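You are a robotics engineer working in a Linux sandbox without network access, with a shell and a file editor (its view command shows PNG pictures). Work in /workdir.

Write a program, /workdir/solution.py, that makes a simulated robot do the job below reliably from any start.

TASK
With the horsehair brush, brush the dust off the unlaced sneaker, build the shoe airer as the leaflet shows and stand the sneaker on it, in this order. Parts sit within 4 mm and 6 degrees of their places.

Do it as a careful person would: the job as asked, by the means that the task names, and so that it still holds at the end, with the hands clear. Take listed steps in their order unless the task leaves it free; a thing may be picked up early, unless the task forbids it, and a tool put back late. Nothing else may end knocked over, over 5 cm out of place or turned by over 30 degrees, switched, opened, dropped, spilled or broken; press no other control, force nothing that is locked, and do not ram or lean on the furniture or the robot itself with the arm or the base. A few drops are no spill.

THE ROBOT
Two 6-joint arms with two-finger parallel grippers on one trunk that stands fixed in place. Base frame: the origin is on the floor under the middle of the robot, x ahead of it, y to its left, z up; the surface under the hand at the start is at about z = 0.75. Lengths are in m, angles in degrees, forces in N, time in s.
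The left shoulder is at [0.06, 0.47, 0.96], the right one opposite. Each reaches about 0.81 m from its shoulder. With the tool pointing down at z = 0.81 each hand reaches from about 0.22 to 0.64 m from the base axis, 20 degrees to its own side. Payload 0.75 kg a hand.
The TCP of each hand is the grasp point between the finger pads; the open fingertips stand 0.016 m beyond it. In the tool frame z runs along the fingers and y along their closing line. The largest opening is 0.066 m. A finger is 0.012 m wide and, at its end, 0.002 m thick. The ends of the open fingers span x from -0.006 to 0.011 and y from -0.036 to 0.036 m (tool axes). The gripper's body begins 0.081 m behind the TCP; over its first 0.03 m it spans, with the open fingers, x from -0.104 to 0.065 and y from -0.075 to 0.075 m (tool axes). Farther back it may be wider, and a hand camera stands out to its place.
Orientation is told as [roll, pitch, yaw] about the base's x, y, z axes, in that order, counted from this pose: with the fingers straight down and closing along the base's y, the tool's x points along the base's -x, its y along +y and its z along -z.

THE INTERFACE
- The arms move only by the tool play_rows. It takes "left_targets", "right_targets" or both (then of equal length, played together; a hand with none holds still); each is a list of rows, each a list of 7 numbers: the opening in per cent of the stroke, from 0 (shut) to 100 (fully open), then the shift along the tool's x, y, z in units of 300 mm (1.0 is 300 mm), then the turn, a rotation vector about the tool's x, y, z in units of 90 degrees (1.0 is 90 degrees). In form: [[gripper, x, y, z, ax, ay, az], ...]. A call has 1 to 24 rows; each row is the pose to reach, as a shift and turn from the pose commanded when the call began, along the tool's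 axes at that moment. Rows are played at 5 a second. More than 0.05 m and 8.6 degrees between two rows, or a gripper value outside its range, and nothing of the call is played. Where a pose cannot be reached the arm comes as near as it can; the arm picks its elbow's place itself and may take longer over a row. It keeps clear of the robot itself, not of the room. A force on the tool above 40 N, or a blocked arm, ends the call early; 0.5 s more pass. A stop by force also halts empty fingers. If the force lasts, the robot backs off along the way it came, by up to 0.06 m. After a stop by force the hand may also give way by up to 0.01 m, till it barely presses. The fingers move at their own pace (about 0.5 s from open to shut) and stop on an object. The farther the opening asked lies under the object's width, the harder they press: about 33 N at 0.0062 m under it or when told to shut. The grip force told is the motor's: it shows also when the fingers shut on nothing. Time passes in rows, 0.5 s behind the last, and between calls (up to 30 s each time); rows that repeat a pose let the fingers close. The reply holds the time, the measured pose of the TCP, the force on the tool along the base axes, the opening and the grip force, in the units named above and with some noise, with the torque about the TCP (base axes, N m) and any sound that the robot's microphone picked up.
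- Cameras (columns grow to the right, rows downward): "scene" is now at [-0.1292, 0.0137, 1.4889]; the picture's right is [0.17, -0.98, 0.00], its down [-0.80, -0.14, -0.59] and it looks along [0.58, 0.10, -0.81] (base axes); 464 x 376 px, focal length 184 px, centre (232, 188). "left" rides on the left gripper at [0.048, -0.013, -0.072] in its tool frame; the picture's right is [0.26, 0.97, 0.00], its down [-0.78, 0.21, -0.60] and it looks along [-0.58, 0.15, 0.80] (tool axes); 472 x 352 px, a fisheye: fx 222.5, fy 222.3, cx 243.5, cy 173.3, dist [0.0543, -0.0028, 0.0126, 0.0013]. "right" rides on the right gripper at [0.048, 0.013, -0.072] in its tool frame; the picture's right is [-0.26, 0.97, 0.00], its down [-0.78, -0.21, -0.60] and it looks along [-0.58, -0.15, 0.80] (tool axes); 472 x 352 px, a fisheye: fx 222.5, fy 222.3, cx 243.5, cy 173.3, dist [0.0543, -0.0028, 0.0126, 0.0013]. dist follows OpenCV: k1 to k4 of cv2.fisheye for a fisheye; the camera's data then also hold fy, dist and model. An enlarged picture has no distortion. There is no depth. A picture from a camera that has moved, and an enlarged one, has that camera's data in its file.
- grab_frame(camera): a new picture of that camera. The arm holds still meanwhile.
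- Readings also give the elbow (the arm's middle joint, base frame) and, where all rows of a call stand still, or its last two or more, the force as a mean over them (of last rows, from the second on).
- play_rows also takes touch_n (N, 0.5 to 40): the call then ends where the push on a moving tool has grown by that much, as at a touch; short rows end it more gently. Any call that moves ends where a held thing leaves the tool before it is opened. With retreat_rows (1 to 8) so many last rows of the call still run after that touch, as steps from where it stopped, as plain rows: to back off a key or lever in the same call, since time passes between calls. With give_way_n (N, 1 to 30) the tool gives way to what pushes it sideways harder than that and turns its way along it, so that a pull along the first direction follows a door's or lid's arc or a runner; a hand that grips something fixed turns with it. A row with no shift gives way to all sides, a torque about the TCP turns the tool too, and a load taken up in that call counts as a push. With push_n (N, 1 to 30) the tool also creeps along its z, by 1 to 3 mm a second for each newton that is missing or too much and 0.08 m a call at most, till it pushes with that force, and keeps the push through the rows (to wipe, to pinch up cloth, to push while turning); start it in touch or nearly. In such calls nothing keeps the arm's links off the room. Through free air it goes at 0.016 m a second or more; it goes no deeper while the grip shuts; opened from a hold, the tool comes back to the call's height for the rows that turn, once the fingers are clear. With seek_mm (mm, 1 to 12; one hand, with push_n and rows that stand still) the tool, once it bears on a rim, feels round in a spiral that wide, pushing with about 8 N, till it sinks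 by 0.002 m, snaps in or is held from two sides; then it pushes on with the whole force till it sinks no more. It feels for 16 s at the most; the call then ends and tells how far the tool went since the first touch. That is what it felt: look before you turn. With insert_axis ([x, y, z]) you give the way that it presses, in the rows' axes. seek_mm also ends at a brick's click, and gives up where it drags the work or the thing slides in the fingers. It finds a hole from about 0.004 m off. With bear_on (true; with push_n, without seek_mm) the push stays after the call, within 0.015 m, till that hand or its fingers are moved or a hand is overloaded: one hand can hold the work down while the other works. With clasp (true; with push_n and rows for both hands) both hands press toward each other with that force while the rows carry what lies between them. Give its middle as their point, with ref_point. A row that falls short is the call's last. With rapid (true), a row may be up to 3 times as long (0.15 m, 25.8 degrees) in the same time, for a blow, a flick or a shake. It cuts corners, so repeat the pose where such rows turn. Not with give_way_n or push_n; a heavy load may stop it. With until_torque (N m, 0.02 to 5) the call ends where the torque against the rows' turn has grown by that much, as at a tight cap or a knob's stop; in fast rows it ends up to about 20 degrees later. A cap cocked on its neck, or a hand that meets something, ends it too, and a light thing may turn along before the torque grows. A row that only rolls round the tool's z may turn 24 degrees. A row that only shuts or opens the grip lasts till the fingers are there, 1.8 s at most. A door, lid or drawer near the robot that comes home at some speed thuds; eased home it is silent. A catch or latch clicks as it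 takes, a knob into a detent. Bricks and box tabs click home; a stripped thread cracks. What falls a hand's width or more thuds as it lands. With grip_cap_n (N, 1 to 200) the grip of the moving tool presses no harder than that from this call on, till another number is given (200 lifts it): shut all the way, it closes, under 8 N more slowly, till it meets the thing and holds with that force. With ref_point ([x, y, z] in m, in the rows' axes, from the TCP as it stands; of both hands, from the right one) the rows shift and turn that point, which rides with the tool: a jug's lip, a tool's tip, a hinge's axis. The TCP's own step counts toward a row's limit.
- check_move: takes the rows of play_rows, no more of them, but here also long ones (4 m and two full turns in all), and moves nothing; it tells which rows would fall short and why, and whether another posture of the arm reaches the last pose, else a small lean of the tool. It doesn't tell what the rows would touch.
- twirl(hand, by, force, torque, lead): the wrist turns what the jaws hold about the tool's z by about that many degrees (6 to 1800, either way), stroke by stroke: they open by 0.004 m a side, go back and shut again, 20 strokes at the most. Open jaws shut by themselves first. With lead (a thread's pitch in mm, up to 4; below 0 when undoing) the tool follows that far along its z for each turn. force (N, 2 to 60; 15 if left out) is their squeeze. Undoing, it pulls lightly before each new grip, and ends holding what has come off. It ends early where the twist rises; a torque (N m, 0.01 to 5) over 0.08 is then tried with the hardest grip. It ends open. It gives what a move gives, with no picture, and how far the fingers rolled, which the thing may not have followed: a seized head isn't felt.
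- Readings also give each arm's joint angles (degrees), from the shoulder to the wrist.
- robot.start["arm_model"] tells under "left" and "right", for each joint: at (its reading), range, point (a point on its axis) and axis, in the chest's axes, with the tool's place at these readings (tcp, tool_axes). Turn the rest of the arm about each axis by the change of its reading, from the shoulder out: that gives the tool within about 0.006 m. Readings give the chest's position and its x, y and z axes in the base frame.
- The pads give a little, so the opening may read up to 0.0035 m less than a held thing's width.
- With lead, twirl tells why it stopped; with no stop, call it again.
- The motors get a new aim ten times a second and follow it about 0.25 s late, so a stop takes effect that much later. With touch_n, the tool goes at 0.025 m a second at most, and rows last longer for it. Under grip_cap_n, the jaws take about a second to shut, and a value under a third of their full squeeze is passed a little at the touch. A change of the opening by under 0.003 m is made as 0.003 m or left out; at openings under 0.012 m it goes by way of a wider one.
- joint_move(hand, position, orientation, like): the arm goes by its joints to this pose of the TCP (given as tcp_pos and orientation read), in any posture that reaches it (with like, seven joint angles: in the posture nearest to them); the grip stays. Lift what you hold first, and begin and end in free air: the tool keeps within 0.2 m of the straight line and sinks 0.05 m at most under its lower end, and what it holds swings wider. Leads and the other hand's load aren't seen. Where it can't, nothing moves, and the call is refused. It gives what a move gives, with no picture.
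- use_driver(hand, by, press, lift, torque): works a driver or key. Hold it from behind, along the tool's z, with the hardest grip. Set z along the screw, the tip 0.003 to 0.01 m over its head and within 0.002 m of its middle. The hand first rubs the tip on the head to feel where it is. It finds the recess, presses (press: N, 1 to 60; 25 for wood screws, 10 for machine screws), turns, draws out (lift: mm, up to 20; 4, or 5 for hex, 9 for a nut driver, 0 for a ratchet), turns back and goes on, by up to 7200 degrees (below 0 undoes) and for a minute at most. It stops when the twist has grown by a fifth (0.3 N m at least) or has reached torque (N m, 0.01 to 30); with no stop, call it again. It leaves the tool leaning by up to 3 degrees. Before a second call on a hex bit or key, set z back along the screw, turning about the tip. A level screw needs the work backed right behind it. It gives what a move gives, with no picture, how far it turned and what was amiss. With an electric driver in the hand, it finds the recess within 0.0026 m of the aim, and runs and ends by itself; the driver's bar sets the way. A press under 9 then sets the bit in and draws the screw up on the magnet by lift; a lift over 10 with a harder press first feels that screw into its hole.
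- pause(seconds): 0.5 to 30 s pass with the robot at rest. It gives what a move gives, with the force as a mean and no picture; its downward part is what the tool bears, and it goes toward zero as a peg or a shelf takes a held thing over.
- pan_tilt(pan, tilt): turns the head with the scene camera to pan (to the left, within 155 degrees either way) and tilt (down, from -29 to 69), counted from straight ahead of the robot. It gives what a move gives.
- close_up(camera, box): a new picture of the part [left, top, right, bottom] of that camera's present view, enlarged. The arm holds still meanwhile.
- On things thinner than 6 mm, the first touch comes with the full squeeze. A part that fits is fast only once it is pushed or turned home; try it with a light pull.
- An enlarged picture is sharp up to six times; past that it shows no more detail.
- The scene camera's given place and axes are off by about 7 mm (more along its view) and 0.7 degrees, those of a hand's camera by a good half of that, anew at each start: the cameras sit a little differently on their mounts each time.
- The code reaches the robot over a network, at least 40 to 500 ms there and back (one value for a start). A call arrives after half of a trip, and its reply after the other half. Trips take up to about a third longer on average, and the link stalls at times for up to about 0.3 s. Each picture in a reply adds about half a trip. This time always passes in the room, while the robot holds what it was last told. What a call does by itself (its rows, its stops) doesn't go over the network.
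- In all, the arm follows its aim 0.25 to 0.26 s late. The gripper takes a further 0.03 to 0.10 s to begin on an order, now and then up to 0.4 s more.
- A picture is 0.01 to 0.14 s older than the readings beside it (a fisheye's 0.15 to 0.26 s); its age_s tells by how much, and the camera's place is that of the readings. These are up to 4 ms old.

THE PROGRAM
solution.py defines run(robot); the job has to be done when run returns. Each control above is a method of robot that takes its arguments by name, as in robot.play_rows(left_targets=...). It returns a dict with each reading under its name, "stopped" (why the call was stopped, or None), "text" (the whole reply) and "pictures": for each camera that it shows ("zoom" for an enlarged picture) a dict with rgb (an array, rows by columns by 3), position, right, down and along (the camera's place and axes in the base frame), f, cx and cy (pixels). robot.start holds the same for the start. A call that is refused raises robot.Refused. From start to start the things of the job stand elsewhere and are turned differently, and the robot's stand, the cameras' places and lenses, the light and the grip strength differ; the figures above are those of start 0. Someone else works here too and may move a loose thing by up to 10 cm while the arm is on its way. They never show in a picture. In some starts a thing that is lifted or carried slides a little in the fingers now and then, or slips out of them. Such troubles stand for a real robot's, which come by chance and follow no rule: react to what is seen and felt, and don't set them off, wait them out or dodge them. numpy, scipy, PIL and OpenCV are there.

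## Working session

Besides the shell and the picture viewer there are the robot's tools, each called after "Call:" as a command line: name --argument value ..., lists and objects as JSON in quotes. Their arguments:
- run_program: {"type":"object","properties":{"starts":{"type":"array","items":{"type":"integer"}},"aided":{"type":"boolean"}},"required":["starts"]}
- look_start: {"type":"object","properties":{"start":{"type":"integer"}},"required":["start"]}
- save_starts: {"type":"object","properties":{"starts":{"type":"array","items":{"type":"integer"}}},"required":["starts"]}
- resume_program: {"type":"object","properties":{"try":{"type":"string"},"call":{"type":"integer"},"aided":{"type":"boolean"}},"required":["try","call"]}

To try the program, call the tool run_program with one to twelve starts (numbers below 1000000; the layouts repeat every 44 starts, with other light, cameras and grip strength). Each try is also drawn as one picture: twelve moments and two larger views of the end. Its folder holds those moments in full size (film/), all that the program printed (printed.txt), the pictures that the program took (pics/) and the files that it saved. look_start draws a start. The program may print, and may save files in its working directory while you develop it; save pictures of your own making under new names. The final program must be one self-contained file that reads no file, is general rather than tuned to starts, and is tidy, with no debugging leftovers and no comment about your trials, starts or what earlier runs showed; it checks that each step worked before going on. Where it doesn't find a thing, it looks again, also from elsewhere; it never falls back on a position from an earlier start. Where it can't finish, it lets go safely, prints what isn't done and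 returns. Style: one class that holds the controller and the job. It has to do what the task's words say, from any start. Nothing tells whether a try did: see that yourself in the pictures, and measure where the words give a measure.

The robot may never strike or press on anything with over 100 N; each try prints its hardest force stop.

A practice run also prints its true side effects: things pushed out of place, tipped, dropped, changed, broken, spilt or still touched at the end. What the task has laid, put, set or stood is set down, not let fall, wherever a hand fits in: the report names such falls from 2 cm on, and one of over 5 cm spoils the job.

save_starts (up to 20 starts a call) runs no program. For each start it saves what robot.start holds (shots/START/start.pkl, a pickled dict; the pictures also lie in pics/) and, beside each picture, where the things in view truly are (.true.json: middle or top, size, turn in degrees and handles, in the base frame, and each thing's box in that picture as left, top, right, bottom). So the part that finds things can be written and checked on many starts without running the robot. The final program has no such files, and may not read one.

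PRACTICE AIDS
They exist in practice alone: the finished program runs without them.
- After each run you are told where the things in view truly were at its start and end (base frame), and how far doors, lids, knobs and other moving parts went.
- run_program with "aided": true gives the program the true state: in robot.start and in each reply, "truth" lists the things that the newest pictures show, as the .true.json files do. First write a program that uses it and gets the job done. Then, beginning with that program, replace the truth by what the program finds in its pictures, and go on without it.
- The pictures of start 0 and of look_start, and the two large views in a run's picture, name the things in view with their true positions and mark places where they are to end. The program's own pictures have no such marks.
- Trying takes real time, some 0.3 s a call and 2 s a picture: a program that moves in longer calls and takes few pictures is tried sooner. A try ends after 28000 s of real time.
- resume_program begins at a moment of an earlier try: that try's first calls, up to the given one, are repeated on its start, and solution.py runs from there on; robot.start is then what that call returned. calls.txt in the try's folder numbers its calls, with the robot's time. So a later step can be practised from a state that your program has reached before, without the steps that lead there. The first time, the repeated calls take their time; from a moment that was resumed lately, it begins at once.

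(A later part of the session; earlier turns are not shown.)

```bash
cd /workdir && cat src/d_fit.py src/e_arm.py src/f_kinds.py
```

```text
# ---------------------------------------------------------------- pictures and model fitting

HUES = np.float32([[0.5, 3, 1.5], [0.5, -3, 1.5], [0.5, 0, -3]])  # weighs hue over brightness


def make_view(picture, camera, own=()):
    """A picture with its lens, its camera's frame, its gradients and things only it shows."""
    rgb = np.asarray(picture['rgb'], np.float32)
    soft = cv2.GaussianBlur(rgb, (0, 0), 0.7)
    return Record(camera=camera, own=list(own), rgb=rgb, f=picture['f'], dist=picture.get('dist'),
                  focal=np.array([picture['f'], picture.get('fy', picture['f'])]),
                  centre=np.array([picture['cx'], picture['cy']]) - 0.5,
                  slopes=[cv2.Sobel(soft, -1, k, 1 - k, ksize=3, scale=1 / 8) for k in (1, 0)],
                  level=cv2.GaussianBlur(rgb.mean(2), (0, 0), 2) + 25)


def camera_pose(picture):
    return pose(picture['position'], nearest_axes([picture[k] for k in ('right', 'down', 'along')]))


def project(view, points):
    """Pixels of points in the base frame, and whether the picture covers them."""
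    local = apply(inverse(world(view.camera)), points)
    radius = norm(local[..., :2]) + 1e-12
    angle = np.arctan2(radius, local[..., 2])
    if view.dist is None:
        out = np.tan(np.minimum(angle, 1.3))
    else:
        out = angle * np.polyval([*view.dist[::-1], 1], np.minimum(angle, 1.3) ** 2)
    pixels = local[..., :2] * (out / radius)[..., None] * view.focal + view.centre
    size = np.array(view.rgb.shape[1::-1])
    return pixels, (angle < 1.08) & ((pixels > 2) & (pixels < size - 3)).all(-1)


def sample(image, pixels):
    return cv2.remap(image, pixels.astype(np.float32), None, cv2.INTER_LINEAR,
                     borderMode=cv2.BORDER_REPLICATE)


def cast(origin, rays, things):
    """Distance, index of the thing and face normal where each ray first meets a thing."""
    depth, index = np.full(len(rays), np.inf), np.full(len(rays), -1)
    normals = np.zeros((len(rays), 3))
    for k, thing in enumerate(things):
        at, planes = world(thing), thing.shape.planes
        start, ways = apply(inverse(at), origin), rays @ at[:3, :3]
        ends = (thing.shape.bounds - start)[:, None] / (ways + 1e-12)
        near = np.flatnonzero(ends.min(0).max(1) < np.minimum(ends.max(0).min(1), depth))
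        rate = (ways[near] @ planes[..., :3].reshape(-1, 3).T).reshape(len(near), len(planes), 6)
        rate[rate == 0] = 1e-12
        length = (planes[..., 3] - planes[..., :3] @ start) / rate
        entry = np.where(rate < 0, length, -np.inf)
        first = entry.max(2)
        leave = np.where(rate > 0, length, np.inf).min(2)
        first[(first > leave) | (first < 0)] = np.inf
        rows, best = np.arange(len(near)), first.argmin(1)
        face = planes[best, entry[rows, best].argmax(1), :3]
        hit = first[rows, best] < depth[near]
        depth[near[hit]], index[near[hit]] = first[rows, best][hit], k
        normals[near[hit]] = face[hit] @ at[:3, :3].T
    return depth, index, normals


def tones(things, index, normals):
    """The colours to expect where rays have met things; not a number where that isn't known."""
    colours = np.array([thing.shape.colour or (np.nan,) * 3 for thing in things] + [(np.nan,) * 3])
    return colours[index] * (0.7 + 0.3 * normals[..., 2:])


def visible_edges(view, things, wanted):
    """The edge points of the wanted things that a view shows, with the contrast to expect."""
    eye, things = world(view.camera)[:3, 3], things + view.own
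    ranks = np.array([wanted.index(thing) if thing in wanted else -1 for thing in things] + [-1])
    found = [np.zeros((0, 7))]
    for thing, rank in zip(things, ranks):
        if rank >= 0:
            at, shape = world(thing), thing.shape
            points, tangents = apply(at, shape.points), shape.tangents @ at[:3, :3].T
            spacing = shape.pitch * view.f * norm(np.cross(unit(points - eye), tangents))
            share = np.minimum(1, spacing / norm(points - eye) / 5)
            keep = project(view, points)[1] & (np.arange(len(points)) * 0.618034 % 1 < share)
            found.append(np.c_[points, tangents, np.full(len(points), rank)][keep])
    points, tangents, owner = np.split(np.vstack(found), [3, 6], axis=1)
    owner = owner[:, 0].astype(int)
    away = norm(points - eye)
    aside = unit(np.cross(points - eye, tangents)) * (away / view.f)[:, None]
    depth, index, normals = (a.reshape(2, len(points), *a.shape[1:]) for a in cast(
        eye, unit(np.vstack([points - 1.3 * aside, points + 1.3 * aside]) - eye), things))
    tone = tones(things, index, normals)
    flat = (index[0] == index[1]) & ((normals[0] * normals[1]).sum(1) > 0.9)
    side, rows = (ranks[index[1]] == owner).astype(int), np.arange(len(points))
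    keep = (depth.min(0) > away * (1 - 6 / view.f) - MM) & (ranks[index[side, rows]] == owner) & ~flat
    contrast = (tone[1] - tone[0]) / (tone.mean((0, 2))[:, None] + 25)
    # A shadow can turn a somewhat brighter ground into a darker one: there only the hue counts.
    ratio, grey = tone[side, rows].sum(1) / tone[1 - side, rows].sum(1), unit(tone.sum(0))
    shaded = (index[0] != index[1]) & (normals[1 - side, rows, 2] > 0.98) & (abs(ratio - 0.75) < 0.25)
    contrast = np.nan_to_num(contrast - grey * (shaded * (contrast * grey).sum(1))[:, None])
    return Record(points=points[keep], tangents=tangents[keep], aside=aside[keep],
                  owner=owner[keep], contrast=contrast[keep], side=side[keep],
                  tone=tone[side, rows][keep])


def edge_peaks(view, pixels, normals, contrast, span):
    """Offsets and strengths of the four best colour steps across each model edge."""
    offsets = np.arange(-span, span + 1.0)
    line = pixels[:, None] + offsets[:, None] * normals[:, None]
    along = normals[:, None, ::-1] * (1, -1)
    slope = sum(sample(image, line + k * along) * normals[:, axis, None, None]
                for axis, image in enumerate(view.slopes) for k in (-1.5, 0, 1.5)) / 3
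    signed = (norm(contrast) > 0.2)[:, None]
    answer = np.where(signed, (slope * unit(contrast)[:, None]).sum(2), norm(slope))
    before, here, after = answer[:, :-2], answer[:, 1:-1], answer[:, 2:]
    strength = np.maximum(here, 0) / sample(view.level, line)[:, 1:-1]
    strength *= (here >= before) & (here > after)
    place = offsets[1:-1] + (after - before) / (2 * np.maximum(2 * here - before - after, 1e-6))
    best = np.argsort(-strength * np.exp(-(offsets[1:-1] / span) ** 2), axis=1)[:, :4]
    strength = np.take_along_axis(strength, best, 1)
    expected = np.where(signed, 0.03 + 0.04 * norm(contrast)[:, None], 0.06)
    return (np.take_along_axis(place, best, 1).clip(-span, span),
            strength ** 2 / (strength ** 2 + expected ** 2), signed[:, 0])


def linearise(views, things, wanted, free, doubt):
    """Edge offsets in all views, and how they change with the free frames' parameters."""
    parts = []
    for view in views:
        edges = visible_edges(view, things, wanted)
        if not len(edges.points):
            continue
        pixels = project(view, edges.points)[0]
        rate = np.stack([project(view, edges.points + 1e-5 * axis)[0] - pixels
                         for axis in np.eye(3)], 2) / 1e-5
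        normals = unit(np.einsum('nik,nk->ni', rate, edges.tangents))[:, ::-1] * (1, -1)
        pull = np.einsum('ni,nik->nk', normals, rate)
        sign = np.sign((pull * edges.aside).sum(1))[:, None]
        normals, pull = normals * sign, pull * sign
        columns = []
        for node, scale in free:
            at = world(node)
            moves = np.array([hangs_on(thing, node) for thing in wanted], float)[edges.owner]
            moves -= hangs_on(view.camera, node)
            lever = np.cross(edges.points - at[:3, 3], pull)
            columns.append(np.c_[pull @ at[:3, :3], lever @ at[:3, :3]] @ scale * moves[:, None])
        slope = np.hstack(columns)
        span = int(np.clip(2.5 * doubt * np.percentile(norm(slope), 90), 5, 60))
        parts.append((slope, *edge_peaks(view, pixels, normals, edges.contrast, span), edges.owner))
    return [np.concatenate(column) for column in zip(*parts)]


def fit(views, things, wanted, free, tries=1):
    """Move the free frames, each given as (frame, spread), till the models meet the pictures.

    Several guesses are drawn from the spreads and annealed side by side. The result tells for
    each wanted thing how many clear edge points it should show and how many of them were met, and
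    what doubt is left.
    """
    homes = [node.at for node, _ in free]
    cuts = np.cumsum([scale.shape[1] for _, scale in free])
    state, identity = np.zeros(cuts[-1]), np.eye(cuts[-1])
    result = Record(met=np.zeros(len(wanted)), count=np.zeros(len(wanted)), support=0)
    for doubt, count in ((1.0, tries), (0.1, 1), (0.0, 1)):
        measured = linearise(views, things, wanted, free, doubt)
        if not measured:
            return result
        slope, places, strengths, signed, owner = measured
        weight = np.where(signed, 0.3, 0.15)
        steps = np.random.default_rng(0).normal(size=(count, len(state)))
        steps[0] = 0
        widest = np.clip(doubt * np.median(norm(slope)) * (0.3 if count > 1 else 0.7), 1.2, 8)
        for width in np.geomspace(widest, 0.8, 10 if doubt else 5):
            errors = places - (steps @ slope.T)[..., None]
            belief = strengths * np.exp(-0.5 * (errors / width) ** 2)
            total = belief.sum(2) + 0.1
            normal = (slope.T * (weight * (1 - 0.1 / total))[:, None]) @ slope / width ** 2
            force = (weight * (belief * errors).sum(2) / total) @ slope / width ** 2
            steps += np.linalg.solve(normal + identity, (force - state - steps)[..., None])[..., 0]
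        scores = np.log(total / 0.1) @ weight - 0.5 * norm(state + steps) ** 2
        best = scores.argmax()
        state += steps[best]
        for (node, scale), home, part in zip(free, homes, np.split(state, cuts[:-1])):
            node.at = home @ moved(np.eye(4), scale @ part)
    met = (strengths * (np.abs(errors[best]) < 1.3)).max(1) > 0.3
    result.met, result.count = (np.bincount(owner, a, len(wanted)) for a in (met & signed, signed))
    rates = slope[:, :2].T ** 2 * signed
    spare = 2 * rates.max()
    result.support = ((rates @ met + spare) / (rates.sum(1) + spare + 1e-9)).min()
    left = np.linalg.inv(normal[best] + identity)
    result.doubt = [scale @ left[end - scale.shape[1]:end, end - scale.shape[1]:end] @ scale.T
                    for (_, scale), end in zip(free, cuts)]
    return result


def search(view, things, thing, extent, grain, yaws, count):
    """The likeliest poses of a thing that stands within an extent of where it is put, with scores.

    The picture is mapped onto level planes. There the colours and the steps in colour that the
    model should show at its edges are compared, for each place and each turn.
    """
    home, eye = thing.at, world(view.camera)[:3, 3]
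    centre, size = home[:3, 3], np.round(np.array(extent) / grain).astype(int)
    border = round((norm(thing.shape.corners).max() + 0.04) / grain)
    cells = np.stack(np.meshgrid(*(np.arange(-n - border, n + border + 1) for n in size), [0],
                                 indexing='ij'), -1)[:, :, 0] * grain
    soft = cv2.GaussianBlur(view.rgb, (0, 0), 0.5 * grain * view.f / norm(centre - eye))
    levels = centre + np.arange(0.008, 0.14, 0.016)[:, None] * (0, 0, 1)
    planes = [np.log(sample(soft, project(view, level + cells)[0]) + 25) for level in levels]
    rays = unit(levels[0] + cells[::7, ::7].reshape(-1, 3) - eye)
    expected = np.log(tones(things, *cast(eye, rays, things)[1:]) + 25)
    light = np.nanmedian(planes[0][::7, ::7].reshape(-1, 3) - expected, axis=0)
    scores = np.zeros((len(yaws), *2 * size + 1), np.float32)
    for score, yaw in zip(scores, yaws):
        thing.at = pose(centre, spin(z=yaw)[:3, :3] @ home[:3, :3])
        edges = visible_edges(view, things, thing.parts)
        for k in np.linspace(0, len(edges.side) - 1, 80 if len(edges.side) else 0).astype(int):
            level = np.abs(levels[:, 2] - edges.points[k, 2]).argmin()
            rays = edges.points[k] + np.outer((0, 1), edges.aside[k]) - eye
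            spot, beside = (eye - centre + rays * (levels[level] - eye)[2] / rays[:, 2:])[:, :2] / grain
            starts = np.round(spot + border + np.outer((-1.5, 1.5), unit(beside - spot))).astype(int)
            seen = [planes[level][a:a + len(score), b:b + score.shape[1]] for a, b in starts]
            weights = np.float32(edges.contrast[k] / (0.04 + 0.3 * norm(edges.contrast[k]) ** 2))
            wrong = (seen[edges.side[k]] - np.float32(light + np.log(edges.tone[k] + 25))) @ HUES
            score += np.clip((seen[1] - seen[0]) @ weights, -0.5, 1) + np.maximum(1 - norm(wrong), -0.5)
    thing.at, places = home, []
    for _ in range(count):
        k, row, column = np.unravel_index(scores.argmax(), scores.shape)
        x, y = (np.array([row, column]) - size) * grain
        places.append((scores.max() / 160, pose(centre + (x, y, 0), spin(z=yaws[k])[:3, :3] @ home[:3, :3])))
        near = np.abs(np.sin((np.array(yaws) - yaws[k]) * DEG)) < 0.4
        scores[near, max(row - 8, 0):row + 9, max(column - 8, 0):column + 9] = -np.inf
    return places


# ---------------------------------------------------------------- arms

JOINTS = [0, 1, 3, 4, 5, 6]  # the model's third joint is fixed
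DOWN = spin(y=180)
STROKE = 66 * MM
REACH = 0.597  # shoulder to wrist, short of a straight elbow
FRICTION = np.array([0.12, 0.72, 0.36, 0.15, 0.22, 0.12]) * DEG  # how far a joint trails its aim
SAG = np.array([0, 3.2, 1.0, 0, 0, 0]) * DEG  # per metre of lever
# What the readings may be off by: joint offsets, bending per metre of lever, a part that changes
# with the posture, and the place of the base.
ERRORS = np.r_[np.array([1, 1, 1, 2, 2, 2]) * DEG, [1.5 * DEG] * 6,
               [1.2 * MM] * 3, [0.35 * DEG] * 3, [8 * MM] * 3]
PASSING = slice(12, 18)
WRIST_FLIP = np.array([0, 0, 0, 1, 0, 1]) * math.pi


def reading(reply, name):
    return pose(reply[name + '_tcp_pos']) @ spin(*reply[name + '_orientation']) @ DOWN


def make_arm(start, name):
    """An arm's joint axes from the robot's own description, its body and its state."""
    model = start['arm_model'][name]
    chest = pose(start['chest position'], np.array(start['chest axes']).T)
    rows = {key: np.array(model[key], float)[JOINTS] for key in ('at', 'range', 'point', 'axis')}
    tool, home = frame(reading(start, name)), rows['at'] * DEG
    mount = inverse(tool.at) @ camera_pose(start['pictures'][name])
    arm = Record(name=name, home=home, limits=rows['range'] * DEG,
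                 home_tool=chest @ pose(model['tcp'], nearest_axes(model['tool_axes'])),
                 points=apply(chest, rows['point']), axes=unit(rows['axis'] @ chest[:3, :3].T),
                 tool=tool, mount=mount, camera=frame(mount, tool), pod=frame(None, tool, CAMERA_POD),
                 fingers=[frame(None, tool, shape) for shape in FINGERS], forearm=frame(shape=FOREARM),
                 joints=home, aim=home, trail=np.zeros(6),
                 errors=np.zeros(len(ERRORS)), doubt=np.diag(ERRORS ** 2),
                 opening=STROKE, width=STROKE, held=None, hold=frame(None, tool), origin=None)
    arm.body = arm.fingers + [frame(None, *pair) for pair in zip(arm.fingers, KNUCKLES)]
    arm.body += [frame(None, tool, PALM), arm.forearm]
    return arm


def forward(arm, joints):
    """The tool's pose as the motors tell it, its Jacobian and the places of the joints."""
    axes, place, points, ways = np.eye(3), np.zeros(3), [], []
    for point, axis, angle in zip(arm.points, arm.axes, joints - arm.home):
        points.append(axes @ point + place)
        ways.append(axes @ axis)
        axes = axes @ turn(axis * angle)
        place = points[-1] - axes @ point
    tool, points, ways = pose(place, axes) @ arm.home_tool, np.array(points), np.array(ways)
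    return tool, np.vstack([np.cross(ways, tool[:3, 3] - points).T, ways.T]), points


def error_rates(jacobian):
    """How the tool's pose changes with each of the ERRORS."""
    return np.hstack([jacobian, jacobian * jacobian[2], np.eye(6), np.eye(6, 3)])


def true_forward(arm, joints):
    """The same with the errors that the pictures have shown."""
    tool, jacobian, points = forward(arm, joints + arm.errors[:6])
    return moved(tool, error_rates(jacobian)[:, 6:] @ arm.errors[6:]), jacobian, points


def solve(model, arm, target, joints):
    """Joint angles near the given ones at which a model of the arm meets the target, or None."""
    for _ in range(20):
        tool, jacobian, _ = model(arm, joints)
        error = gap(tool, target)
        if np.abs(error).max() < 2e-5:
            return joints
        step = np.linalg.solve(jacobian.T @ jacobian + 1e-6 * np.eye(6), jacobian.T @ error)
        joints = joints + step * min(1, 0.5 / np.abs(step).max())
    return None


def wrist_of(arm, tool):
    """Where the wrist is, seen from the shoulder."""
    return apply(tool @ inverse(arm.home_tool), arm.points[4]) - arm.points[1]


def stretch(arm, tool):
    """How far the wrist is from the shoulder; the readings' errors shift it a little."""
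    return norm(wrist_of(arm, tool) - arm.errors[-3:])


def joints_for(arm, target):
    """The elbow-up posture for a pose of the tool, or None if it is out of reach."""
    if not 0.2 < stretch(arm, target) < REACH + 3 * MM:
        return None
    joints = arm.home.copy()
    then, now = (complex(*wrist_of(arm, tool)[:2]) for tool in (arm.home_tool, target))
    joints[0] += np.angle(now / then) * arm.axes[0, 2]
    tool, jacobian, _ = forward(arm, joints)
    joints[5] += turn_of(target @ inverse(tool)) @ jacobian[3:, 5]
    joints = solve(true_forward, arm, target, joints)
    if joints is not None and math.sin(joints[4]) < 0:
        joints = solve(true_forward, arm, target, joints * (1, 1, 1, 1, -1, 1) + WRIST_FLIP)
    if joints is None:
        return None
    joints = (joints + math.pi) % math.tau - math.pi
    inside = np.minimum(joints - arm.limits[:, 0], arm.limits[:, 1] - joints).min() > 5 * DEG
    return joints if inside and joints[4] > 12 * DEG else None


def effort(arm, joints):
    """A cost for a posture: far from the present one, with a straight wrist or a straight elbow."""
    reach = stretch(arm, true_forward(arm, joints)[0])
    return np.abs(joints - arm.joints).max() / 3 + 0.7 / math.sin(joints[4]) + max(0, reach - 0.55) / 0.03


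def drawn_in(arm, target):
    """The pose moved level toward the shoulder, as far as it lies out of reach."""
    wrist = wrist_of(arm, target) - arm.errors[-3:]
    excess = norm(wrist[:2]) - math.sqrt(max(REACH ** 2 - wrist[2] ** 2, 0.05))
    return shift(*-max(excess, 0) * unit(wrist[:2])) @ target


def path_through(arm, joints, corners, pace):
    """Postures, a row apart, along straight lines through poses; None if one is out of reach."""
    path = [joints]
    for corner in corners:
        first, last = path[-1], joints_for(arm, corner)
        if last is None:
            return None
        start = true_forward(arm, first)[0]
        step, swing = gap(start, corner), np.abs(last - first).max()
        count = math.ceil(max(norm(step[:3]) / pace, norm(step[3:]) / 0.12, swing / 0.12, 1))
        for share in np.arange(1, count) / count:
            target, guess = moved(start, step * share), first + (last - first) * share
            if swing > math.pi / 2:
                target[:3, :3] = true_forward(arm, guess)[0][:3, :3]
            path.append(solve(true_forward, arm, drawn_in(arm, target), guess))
            if path[-1] is None or np.abs(path[-1] - path[-2]).max() > 0.4:
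                return None
        path.append(last)
    return path[1:]


def set_body(arm, joints, width):
    """Put the arm's frames in a posture."""
    arm.tool.at, jacobian, points = true_forward(arm, joints)
    for finger, side in zip(arm.fingers, (1, -1)):
        finger.at = shift(y=side * width / 2)
    back, across = unit(points[2] - points[4]), jacobian[3:, 2]
    arm.forearm.at = pose(points[4], nearest_axes([back, across, np.cross(back, across)]))


def set_joints(arm, told):
    """Follow a reading of the tool's pose; what was learned about the last posture fades."""
    joints = solve(forward, arm, told, arm.joints)
    keep = np.ones(len(ERRORS))
    keep[PASSING] = math.exp(-norm(joints - arm.joints) / 0.6 - 0.01)
    arm.errors *= keep
    arm.doubt = arm.doubt * np.outer(keep, keep) + np.diag(ERRORS ** 2 * (1 - keep ** 2))
    arm.joints = joints
    set_body(arm, joints, arm.width)


def tool_rates(arm):
    """The error rates along the tool's own axes."""
    tool, jacobian, _ = true_forward(arm, arm.joints)
    return np.kron(np.eye(2), tool[:3, :3].T) @ error_rates(jacobian)


def learn(arm, doubt_left):
    """Kalman update of the arm's errors, after a fit has moved its tool frame."""
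    step = gap(np.eye(4), inverse(true_forward(arm, arm.joints)[0]) @ arm.tool.at)
    rates = tool_rates(arm)
    before = rates @ arm.doubt @ rates.T
    gain = arm.doubt @ rates.T @ np.linalg.inv(before)
    arm.errors += gain @ step
    arm.doubt -= gain @ (before - doubt_left) @ gain.T


def lead(arm, joints, trail):
    """How far the motors' aim has to be ahead of the joints, for friction and weight."""
    return FRICTION * trail + SAG * forward(arm, joints)[1][2]


# ---------------------------------------------------------------- how the things are found and held

TABLE_TOP, BOARD_TOP = 0.75, 0.756
FINGERTIP = shift(4.2 * MM, 0, 17.9 * MM)


def grasps_along(site, offsets, tilts, flips=(0, 0)):
    """Tool poses that close across a site's x axis with the fingertips at it. Each has a cost;
    flips gives that of having the hand's camera behind the fingers and ahead of them."""
    return [Record(key=object(), cost=abs(offset) / 40 + (tilt / 25) ** 2 + flips[flip],
                   at=site @ shift(offset * MM, 0, 5 * MM * math.sin(abs(tilt) * DEG))
                   @ spin(y=tilt) @ spin(z=180 * flip) @ DOWN @ inverse(FINGERTIP))
            for offset, tilt, flip in itertools.product(offsets, tilts, (0, 1))]


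def leaning(angle):
    """The brush rolled onto an edge of its bristles, as a slanting hand takes and leaves it."""
    at = shift(z=32 * MM) @ spin(x=angle) @ shift(z=-32 * MM)
    return (angle / 10) ** 2, shift(z=-apply(at, BRUSH[1].corners)[:, 2].min()) @ at


# A search goes by grain and yaws; sharpness is the share of the edges that a good fit meets. The
# fingers are open by gape round a thing and by width on it, and reach down its sides by depth.
# play: how it may shift in them. slack: how far from its place it may end.
FIXTURE_KIND = dict(sharpness=0.9, grain=4 * MM, yaws=range(-45, 46, 5))
PART_KIND = dict(play=spread([2, 0.3, 1.5], [0.5, 2, 0.4]), slack=4 * MM, leans=[leaning(0)])
SIDE_KIND = dict(PART_KIND, sharpness=0.85, grain=3 * MM, yaws=range(0, 360, 4),
                 gape=26 * MM, width=8 * MM, depth=35 * MM,
                 grasps=grasps_along(shift(z=34 * MM) @ spin(z=90), (-15, 0), range(-30, 31, 10)))
SLAT_KIND = dict(PART_KIND, sharpness=0.92, grain=2 * MM, yaws=range(0, 180, 4),
                 gape=27 * MM, width=15 * MM, depth=12 * MM,
                 grasps=grasps_along(shift(z=3.5 * MM), range(-26, 27, 13), range(-40, 41, 10)))
HEEL_STOP_KIND = dict(SLAT_KIND, sharpness=0.85, gape=30 * MM, depth=22 * MM,
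                      grasps=grasps_along(shift(z=20 * MM), range(-26, 27, 13), range(-40, 41, 10)))
BRUSH_KIND = dict(PART_KIND, sharpness=0.8, grain=3 * MM, yaws=range(0, 180, 8), slack=8 * MM,
                  gape=58 * MM, width=39 * MM, depth=21 * MM,
                  leans=[leaning(angle) for angle in (0, -8, 8, -16, 16, -22, 22)],
                  grasps=grasps_along(shift(z=21 * MM), range(-24, 25, 12), range(-50, 51, 10)))
BRUSHING_GRASPS = [grasp for grasp in BRUSH_KIND['grasps'] if grasp.cost < 2]
# The sneaker is pinched by the wall beside the ankle, on its right (-1) or its left side (1).
PINCHES = {side: grasps_along(shift(-66 * MM, side * 37.5 * MM, 62 * MM) @ spin(z=4 * side), [0],
                              (-20, -10), (1 - side, 1 + side)) for side in (-1, 1)}
SNEAKER_KIND = dict(PART_KIND, sharpness=0.68, grain=4 * MM, yaws=range(0, 360, 8), slack=9 * MM,
                    gape=34 * MM, width=7 * MM, depth=30 * MM, grasps=PINCHES[-1] + PINCHES[1],
                    play=spread([1.5, 1.2, 1.5], [3, 3, 2]))


# ---------------------------------------------------------------- places

def tipped(y, z, angle):
    """A side with its high end tipped down, from that end's shift in millimetres."""
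    return shift(0, (y - 124.8) * MM, z * MM) @ spin(x=angle) @ shift(y=124.8 * MM)


# The ways into a place, as poses seen from it. A side is hardly shorter than its slot: one end
# goes in first and slides up to the slot's end, then the other end comes down.
LAY_DOWN = [shift(z=12 * MM), shift(z=-4 * MM)]
DROP_IN = [shift(z=z * MM) for z in (21, 14, 14, -2.5)]
SLIDE_IN = [tipped(*step) for step in ((5, 23, 3), (5, 17, 3), (5, 7, 3), (-2, 7, 3), (-2, 7, 3),
                                       (-2, 7, 3), (-2, 6, 0), (0, -2.5, 0))]


def make_place(at, parent, entry=LAY_DOWN, cost=0):
    return frame(at, parent, entry=entry, cost=cost)


def sits(thing, places, share=1):
    return any(misplaced(thing, world(place)).max() < share * thing.slack for place in places)


# ---------------------------------------------------------------- the dusty part of the sneaker

def upper_at(along, up):
    """Points on the sneaker's upper. along counts the stations from the heel by the right side
    round the toe; up is 0 at the sole, 1 at half height, 2 at the top and 3 on the middle line."""
    rings = SNEAKER_RINGS[1:] * MM
    loop = np.concatenate([rings[..., [0, 1, 3]], rings[:, ::-1, [0, 2, 3]]], 1)
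    grid = np.concatenate([loop, (loop[-1:] + loop[-1:, ::-1]) / 2 + (0, 0, 2 * MM)])
    return np.stack([ndimage.map_coordinates(grid[..., k], np.broadcast_arrays(up, along), order=1,
                                             mode='grid-wrap') for k in range(3)], -1)


def make_patch(side, along, up):
    """A part of the upper: a zigzag over it, the normals on that, its axes and spots to watch."""
    along = np.array(along) if side < 0 else 23 - np.array(along[::-1])
    outline = upper_at(np.linspace(*along, 9), np.linspace(*up, 9)[:, None])
    height, length = (norm(np.diff(outline, axis=k)).sum(k).max() for k in (0, 1))
    steps = (20 * MM, 7 * MM) if length > height else (7 * MM, 20 * MM)
    grid = np.array(np.meshgrid(np.linspace(*along, round(length / steps[0]) + 1),
                                np.linspace(*up, round(height / steps[1]) + 1)))
    grid = grid if length > height else grid.swapaxes(1, 2)
    grid[:, 1::2] = grid[:, 1::2, ::-1]
    u, v = grid.reshape(2, -1)
    ahead, above = upper_at(u + 0.6, v) - upper_at(u - 0.6, v), upper_at(u, v + 0.2) - upper_at(u, v - 0.2)
    normals = unit(np.cross(ahead, above))
    out = unit(normals.mean(0))
    level = unit(np.cross(np.cross(out, ahead.mean(0)), out))
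    return Record(key=object(), side=side, gain=0, points=upper_at(u, v), normals=normals,
                  axes=np.array([level, np.cross(out, level), out]).T,
                  spots=outline[1:-1, 1:-1].reshape(-1, 3))


def make_patches():
    """Heel, quarter, wall, front wall, shoulder, vamp, toe wall and toe, on either side."""
    return [make_patch(side, along, up) for side in (-1, 1) for along, up in (
        ((-1.0, 1.2), (0.25, 1.8)), ((1.0, 3.2), (0.25, 1.8)), ((2.8, 5.4), (0.25, 1.75)),
        ((4.8, 7.8), (0.25, 1.1)), ((4.8, 8.0), (1.0, 1.6)), ((7.8, 9.8), (1.4, 2.8)),
        ((7.3, 9.6), (0.3, 1.4)), ((9.0, 12.0), (0.35, 1.7)))]


def brush_poses(patch):
    """Poses of the brush, each with a cost, that put one corner of its bristles at the origin."""
    for roll, pitch, flip in itertools.product((-25, 20), (-18, 18), (0, 180)):
        at = pose(axes=patch.axes) @ spin(roll, pitch) @ spin(z=flip)
        corner = min(BRUSH[1].corners, key=lambda corner: apply(at, corner) @ patch.axes[:, 2])
        yield 2 * (1 - at[2, 2]), at @ shift(*-corner)
```

```bash
cd /workdir && cat src/g_control.py src/h_see.py
```

```text
# ---------------------------------------------------------------- the controller and the job

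PARKED = {'left': shift(0.28, 0.66, 1.08) @ spin(z=40) @ DOWN,
          'right': shift(0.33, -0.55, 1.13) @ spin(z=-40) @ DOWN}
ON_TABLE = spread([3, 3, 0], [0, 0, 2])
STAND_OFF = 45 * MM  # of the brush from the sneaker, before and after a rub
HEAD_DOUBT = spread([4, 4, 10], 0.45)


class ShoeCare:
    """The controller and the job. A step that goes wrong raises RuntimeError."""

    def __init__(self, robot):
        self.robot = robot
        self.arms = [make_arm(robot.start, name) for name in ('left', 'right')]
        self.head = frame()
        self.board = make_thing('board', BOARD, CLEATS, **FIXTURE_KIND)
        self.foot = make_thing('foot', FOOT, **FIXTURE_KIND)
        self.sides = [make_thing('side', SIDE, **SIDE_KIND) for _ in range(2)]
        self.heel_stop = make_thing('heel stop', HEEL_STOP, **HEEL_STOP_KIND)
        self.slats = [make_thing('slat', SLAT, **SLAT_KIND) for _ in range(5)]
        self.brush = make_thing('brush', *BRUSH, **BRUSH_KIND)
        self.sneaker = make_thing('sneaker', *SNEAKER, **SNEAKER_KIND)
        self.table = frame(shape=TABLE)
        self.room = [self.table, frame(shape=PLATFORM)]
        self.known = []
        self.patches = make_patches()
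        self.dusty = list(self.patches)
        self.pans = itertools.cycle((0, 15, -15))
        self.grasp, self.shunned = None, []
        self.read(robot.start)

    # ------------------------------------------------------------ moving

    def read(self, reply):
        for arm in self.arms:
            arm.width = reply[arm.name + '_gripper_width']
            arm.joints, before = np.array(reply[arm.name + '_joint angles'])[JOINTS] * DEG, arm.joints
            if norm(arm.joints - before) < 1:
                arm.joints = before
            set_joints(arm, reading(reply, arm.name))

    def drive(self, arm, path):
        """Play postures as rows, each with its lead."""
        start, old_trail = arm.joints, arm.trail
        bias = arm.aim - start - lead(arm, start, old_trail)
        place, trail, aims = start, old_trail, []
        for joints in path:
            moves = np.abs(joints - place) > 0.04 * DEG
            place, trail = np.where(moves, joints, place), np.where(moves, np.sign(joints - place), trail)
            if not aims and np.abs(trail - old_trail).max() > 1:
                aims.append(start + bias + lead(arm, start, trail))
            aims.append(place + bias + lead(arm, place, trail))
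        self.play(arm, aims)
        arm.trail = trail

    def play(self, arm, aims):
        """Send the motors' aims as rows that aren't too long, and keep track of what is commanded."""
        chain = [arm.aim]
        for aim in aims:
            step = gap(forward(arm, chain[-1])[0], forward(arm, aim)[0])
            count = 1 + int(max(norm(step[:3]) / 0.047, norm(step[3:]) / 0.14))
            chain += list(np.linspace(chain[-1], aim, count + 1)[1:])
        for first in range(1, len(chain), 24):
            part, start = chain[first:first + 24], arm.joints
            back = inverse(forward(arm, arm.aim)[0])
            steps = [gap(np.eye(4), back @ forward(arm, aim)[0]) for aim in part]
            rows = [[100 * arm.opening / STROKE, *step[:3] / 0.3, *step[3:] / (90 * DEG)]
                    for step in steps]
            reply = self.robot.play_rows(**{arm.name + '_targets': np.array(rows).tolist()})
            self.read(reply)
            if reply['stopped']:
                arm.trail = np.sign(arm.joints - start)
                arm.aim = arm.joints + lead(arm, arm.joints, arm.trail)
                raise RuntimeError('the %s hand was stopped' % arm.name)
            arm.aim = part[-1]

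    def go(self, arm, *corners, pace=8 * MM):
        """Take the tool along straight lines through poses."""
        path = path_through(arm, arm.joints, corners, pace)
        if path is None:
            raise RuntimeError('a pose is out of the %s hand\'s reach' % arm.name)
        self.drive(arm, path)

    def lift(self, arm, height, pace=8 * MM):
        self.go(arm, drawn_in(arm, shift(z=height) @ arm.tool.at), pace=pace)

    def settle(self, arm):
        """Take the lead out of the motors' aim, so that an arm which is to stay doesn't creep on."""
        self.play(arm, [arm.aim - FRICTION * arm.trail])
        arm.trail = np.zeros(6)

    def grip(self, arm, opening, rows=3):
        arm.opening = opening
        self.play(arm, [arm.aim] * rows)

    def clearance(self, arm, joints, width, spared=(), enough=25 * MM):
        """The least gap between an arm, with what it holds, and all else. The fingers and their
        load may come near the spared things."""
        set_body(arm, joints, width)
        load = arm.held.parts if arm.held else []
        moving = arm.body + [arm.pod] + load
        for other in self.in_sight():
            if other not in moving:
                for part in moving:
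                    if not (other in spared and part in arm.fingers + load):
                        enough = distance(part, other, enough)
        set_body(arm, arm.joints, arm.width)
        return enough

    def route(self, arm, target):
        """Postures that lead up, across and down to a pose, as low as is safe; or None."""
        start, width = arm.tool.at, max(arm.width, arm.opening)
        lowest, highest = sorted((start[2, 3], target[2, 3]))
        for level in np.arange(min(highest, lowest + 0.06), 1.2, 0.02):
            path = [arm.joints]
            corners = [drawn_in(arm, shift(z=max(level - end[2, 3], 0)) @ end) for end in (start, target)]
            for corner, margin in zip(corners + [target], (-np.inf, 20 * MM, 2 * MM)):
                leg = path_through(arm, path[-1], [corner], 35 * MM)
                if leg is None or any(self.clearance(arm, joints, width) < margin
                                      for joints in leg + path[-1:]):
                    break
                path += leg
            else:
                return path[1:]
        return None

    def travel(self, arm, target):
        path = self.route(arm, target)
        if path is None:
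            raise RuntimeError('no free way for the %s hand' % arm.name)
        self.drive(arm, path)

    def park(self, arm):
        """Take a hand out of the other one's way and out of the scene camera's view."""
        if norm(gap(arm.tool.at, PARKED[arm.name])[:3]) > 0.04:
            self.travel(arm, PARKED[arm.name])

    # ------------------------------------------------------------ looking

    def hand_view(self, arm):
        picture = self.robot.grab_frame(camera=arm.name)['pictures'][arm.name]
        set_joints(arm, camera_pose(picture) @ inverse(arm.mount))
        return make_view(picture, arm.camera)

    def head_view(self, points):
        """The scene camera's enlarged picture of some points."""
        pixels = project(self.overview, points)[0]
        size = np.array(self.overview.rgb.shape[1::-1])
        half = size * np.clip((np.ptp(pixels, axis=0) / size).max(), 1 / 6, 0.99) / 2
        middle = np.clip((pixels.min(0) + pixels.max(0)) / 2, half, size - half)
        reply = self.robot.close_up(camera='scene', box=np.r_[middle - half, middle + half].tolist())
        return make_view(reply['pictures']['zoom'], self.head)

    def view_of(self, thing, margin=10 * MM):
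        corners = apply(world(thing), thing.corners)
        return self.head_view(np.vstack([corners + step for step in block((-1, 1), (-1, 1), (0, 1)) / MM * margin]))

    def in_sight(self):
        return (self.room + [part for thing in self.known for part in thing.parts]
                + [part for arm in self.arms for part in arm.body])

    def measure(self, views, things, loose, arm=None, tries=24, least=0.6):
        """Fit the loose frames, and an arm's tool, to the views. Tells whether enough of each
        thing's edges were met; if not, nothing changes."""
        free = list(loose)
        if arm:
            rates = tool_rates(arm)
            free.append((arm.tool, np.linalg.cholesky(rates @ arm.doubt @ rates.T)))
        homes = [node.at for node, _ in free]
        wanted = [part for other in self.known for part in other.parts] + (arm.fingers if arm else [])
        result = fit(views, self.in_sight(), wanted, free, tries)
        for thing in things:
            own = [part in thing.parts for part in wanted]
            share = result.met[own].sum() / max(result.count[own].sum(), 20)
            if min(share, result.support + 0.1) < least * thing.sharpness:
                for (node, _), home in zip(free, homes):
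                    node.at = home
                return False
        if arm:
            learn(arm, result.doubt[-1])
        return True

    def calibrate_camera(self, arm):
        """Find how the hand's camera sits on its mount, from the fingers at two openings."""
        views = []
        for opening in (STROKE / 3, STROKE):
            self.grip(arm, opening, 5)
            views.append(self.hand_view(arm))
            for part in arm.body[:4]:
                views[-1].own.append(frame(inverse(arm.tool.at) @ world(part), arm.tool, part.shape))
        fingers = views[0].own[:2] + views[1].own[:2]
        result = fit(views, [self.table], fingers, [(arm.camera, spread([2.5, 2.5, 5], 0.3))], 64)
        if result.met.sum() < 0.4 * result.count.sum():
            arm.camera.at = arm.mount

    def calibrate_arm(self, arm):
        """Learn the errors of an arm's readings from views of the foot in unlike postures."""
        side, seen = math.copysign(1, arm.points[0, 1]), 0
        for roll, pitch, yaw in ((0, 0, 0), (-35, 0, 70), (0, -35, -50), (-15, 15, -20), (-15, -15, 30)):
            target = drawn_in(arm, world(self.foot) @ shift(0, 0, 0.17)
                              @ spin(side * roll, pitch) @ spin(z=side * yaw) @ DOWN)
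            if self.route(arm, target):
                self.travel(arm, target)
                seen += self.measure([self.hand_view(arm)], [self.foot], [], arm, tries=96, least=0.75)
            if seen == 3:
                return self.park(arm)
        raise RuntimeError('the %s hand does not see the foot' % arm.name)

    def survey(self):
        """Find the board with the foot and the sides, and with them the scene camera's place."""
        self.read(self.robot.pan_tilt(pan=next(self.pans), tilt=55))
        picture = self.robot.grab_frame(camera='scene')['pictures']['scene']
        self.head.at = camera_pose(picture)
        self.overview = make_view(picture, self.head)
        self.foot.parent, self.foot.at = None, shift(0.42, 0.05, BOARD_TOP)
        places = search(self.overview, [frame(shape=TABLE), frame(self.foot.at, None, BOARD), self.foot],
                        self.foot, (0.2, 0.35), 5 * MM, range(-12, 13, 4), 3)
        self.known = [self.board, self.foot] + self.sides
        for thing, x, y in zip(self.known[1:], (0, -0.05, 0.05), (0, 0.275, 0.275)):
            thing.parent, thing.at = self.board, shift(x, y)
        for _, self.board.at in places:
            views = [self.head_view(apply(self.board.at, block((-130, 130), (y - 160, y + 160), (0, 50))))
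                     for y in (280, 0, -280)]
            loose = [(self.board, spread([8, 8, 0], [0, 0, 1])), (self.head, HEAD_DOUBT)]
            loose += [(thing, spread([1, 1.5, 0], [0, 0, 0.3])) for thing in self.known[1:]]
            if self.measure(views, [self.foot], loose, tries=64):
                self.room[2:] = [frame(None, self.board, KEEP_OUT)]
                return
        self.known = []
        raise RuntimeError('the board with the foot was not found')

    def grounded(self, at, eye):
        """A pose moved along the line of sight onto the table, the board or the foot."""
        floors = [self.table] + [thing for thing in (self.board, self.foot) if thing in self.known]
        height = 1 - cast(np.r_[at[:2, 3], 1], np.array([[0, 0, -1.0]]), floors)[0][0]
        ray = at[:3, 3] - eye
        return shift(*ray * (height - at[2, 3]) / ray[2]) @ at

    def spot(self, view, group, centre, extent):
        """Search a view for like things that are not known. Those found become known; the others
        are returned."""
        like = group[0]
        probe = make_thing(like.name, *(part.shape for part in like.parts))
        probe.at = shift(*centre[:2], (TABLE_TOP + BOARD_TOP) / 2)
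        things, places = self.in_sight() + probe.parts, []
        for score, at in search(view, things, probe, extent, like.grain, like.yaws, 3 + 2 * len(group)):
            probe.at = self.grounded(at, world(view.camera)[:3, 3])
            if not any(overlap(probe, other) for other in self.known):
                for scale, tries in ((2, 32), (1, 1)):
                    result = fit([view], things, probe.parts, [(probe, scale * ON_TABLE)], tries)
                share = result.met.sum() / max(result.count.sum(), 20) / like.sharpness
                if min(share, result.support / like.sharpness) > 0.75:
                    places.append((share + score, probe.at))
        missing = list(group)
        for _, probe.at in sorted(places, key=lambda place: -place[0]):
            if missing and not any(overlap(probe, other) for other in self.known):
                thing = missing.pop(0)
                flip = like.yaws.stop == 180 and world(thing)[:3, 0] @ probe.at[:3, 0] < 0
                thing.parent, thing.at = None, probe.at @ spin(z=180 * flip)
                self.known.append(thing)
        return missing

    def views_from_hands(self, centre):
        """Pictures of a spot from each empty hand that can get above it."""
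        for arm in sorted(self.arms, key=lambda arm: norm(arm.points[1] - centre)):
            target = drawn_in(arm, shift(centre[0] - 0.03, centre[1], TABLE_TOP + 0.22) @ DOWN)
            if not arm.held and norm(target[:2, 3] - centre[:2]) < 0.22 and self.route(arm, target):
                arm.opening = STROKE
                self.travel(arm, target)
                view = self.hand_view(arm)
                self.park(arm)
                yield view

    def find(self, group, centre, extent):
        """Find like things round a centre, else anywhere on and behind the board: with the scene
        camera, and after that with the hands' cameras."""
        self.known = [thing for thing in self.known if thing not in group]
        tiles = apply(world(self.board), list(itertools.product((0, 0.22), (-0.33, -0.11, 0.11, 0.33), [0])))
        areas = [(centre, extent)] + [(tile, (0.13, 0.13)) for tile in tiles[norm(tiles - centre).argsort()]]
        for by_hand, (middle, extent) in itertools.product((False, True), areas):
            reach = np.array(extent) + np.abs(group[0].shape.corners).max()
            middle = np.r_[middle[:2], TABLE_TOP]
            for view in self.views_from_hands(middle) if by_hand else [
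                    self.head_view(middle + block((-1, 1), (-1, 1), (0, 1)) / MM * (*reach, 0.03))]:
                group = self.spot(view, group, middle, extent)
                if not group:
                    return
        raise RuntimeError('the %s was not found' % group[0].name)

    def refresh(self, thing):
        """Measure a thing that no hand holds, and search for it if it isn't where it was."""
        if thing not in self.known or not self.measure([self.view_of(thing)], [thing],
                                                       [(thing, ON_TABLE)], least=0.75):
            self.find([thing], world(thing)[:3, 3], (0.12, 0.12))
```

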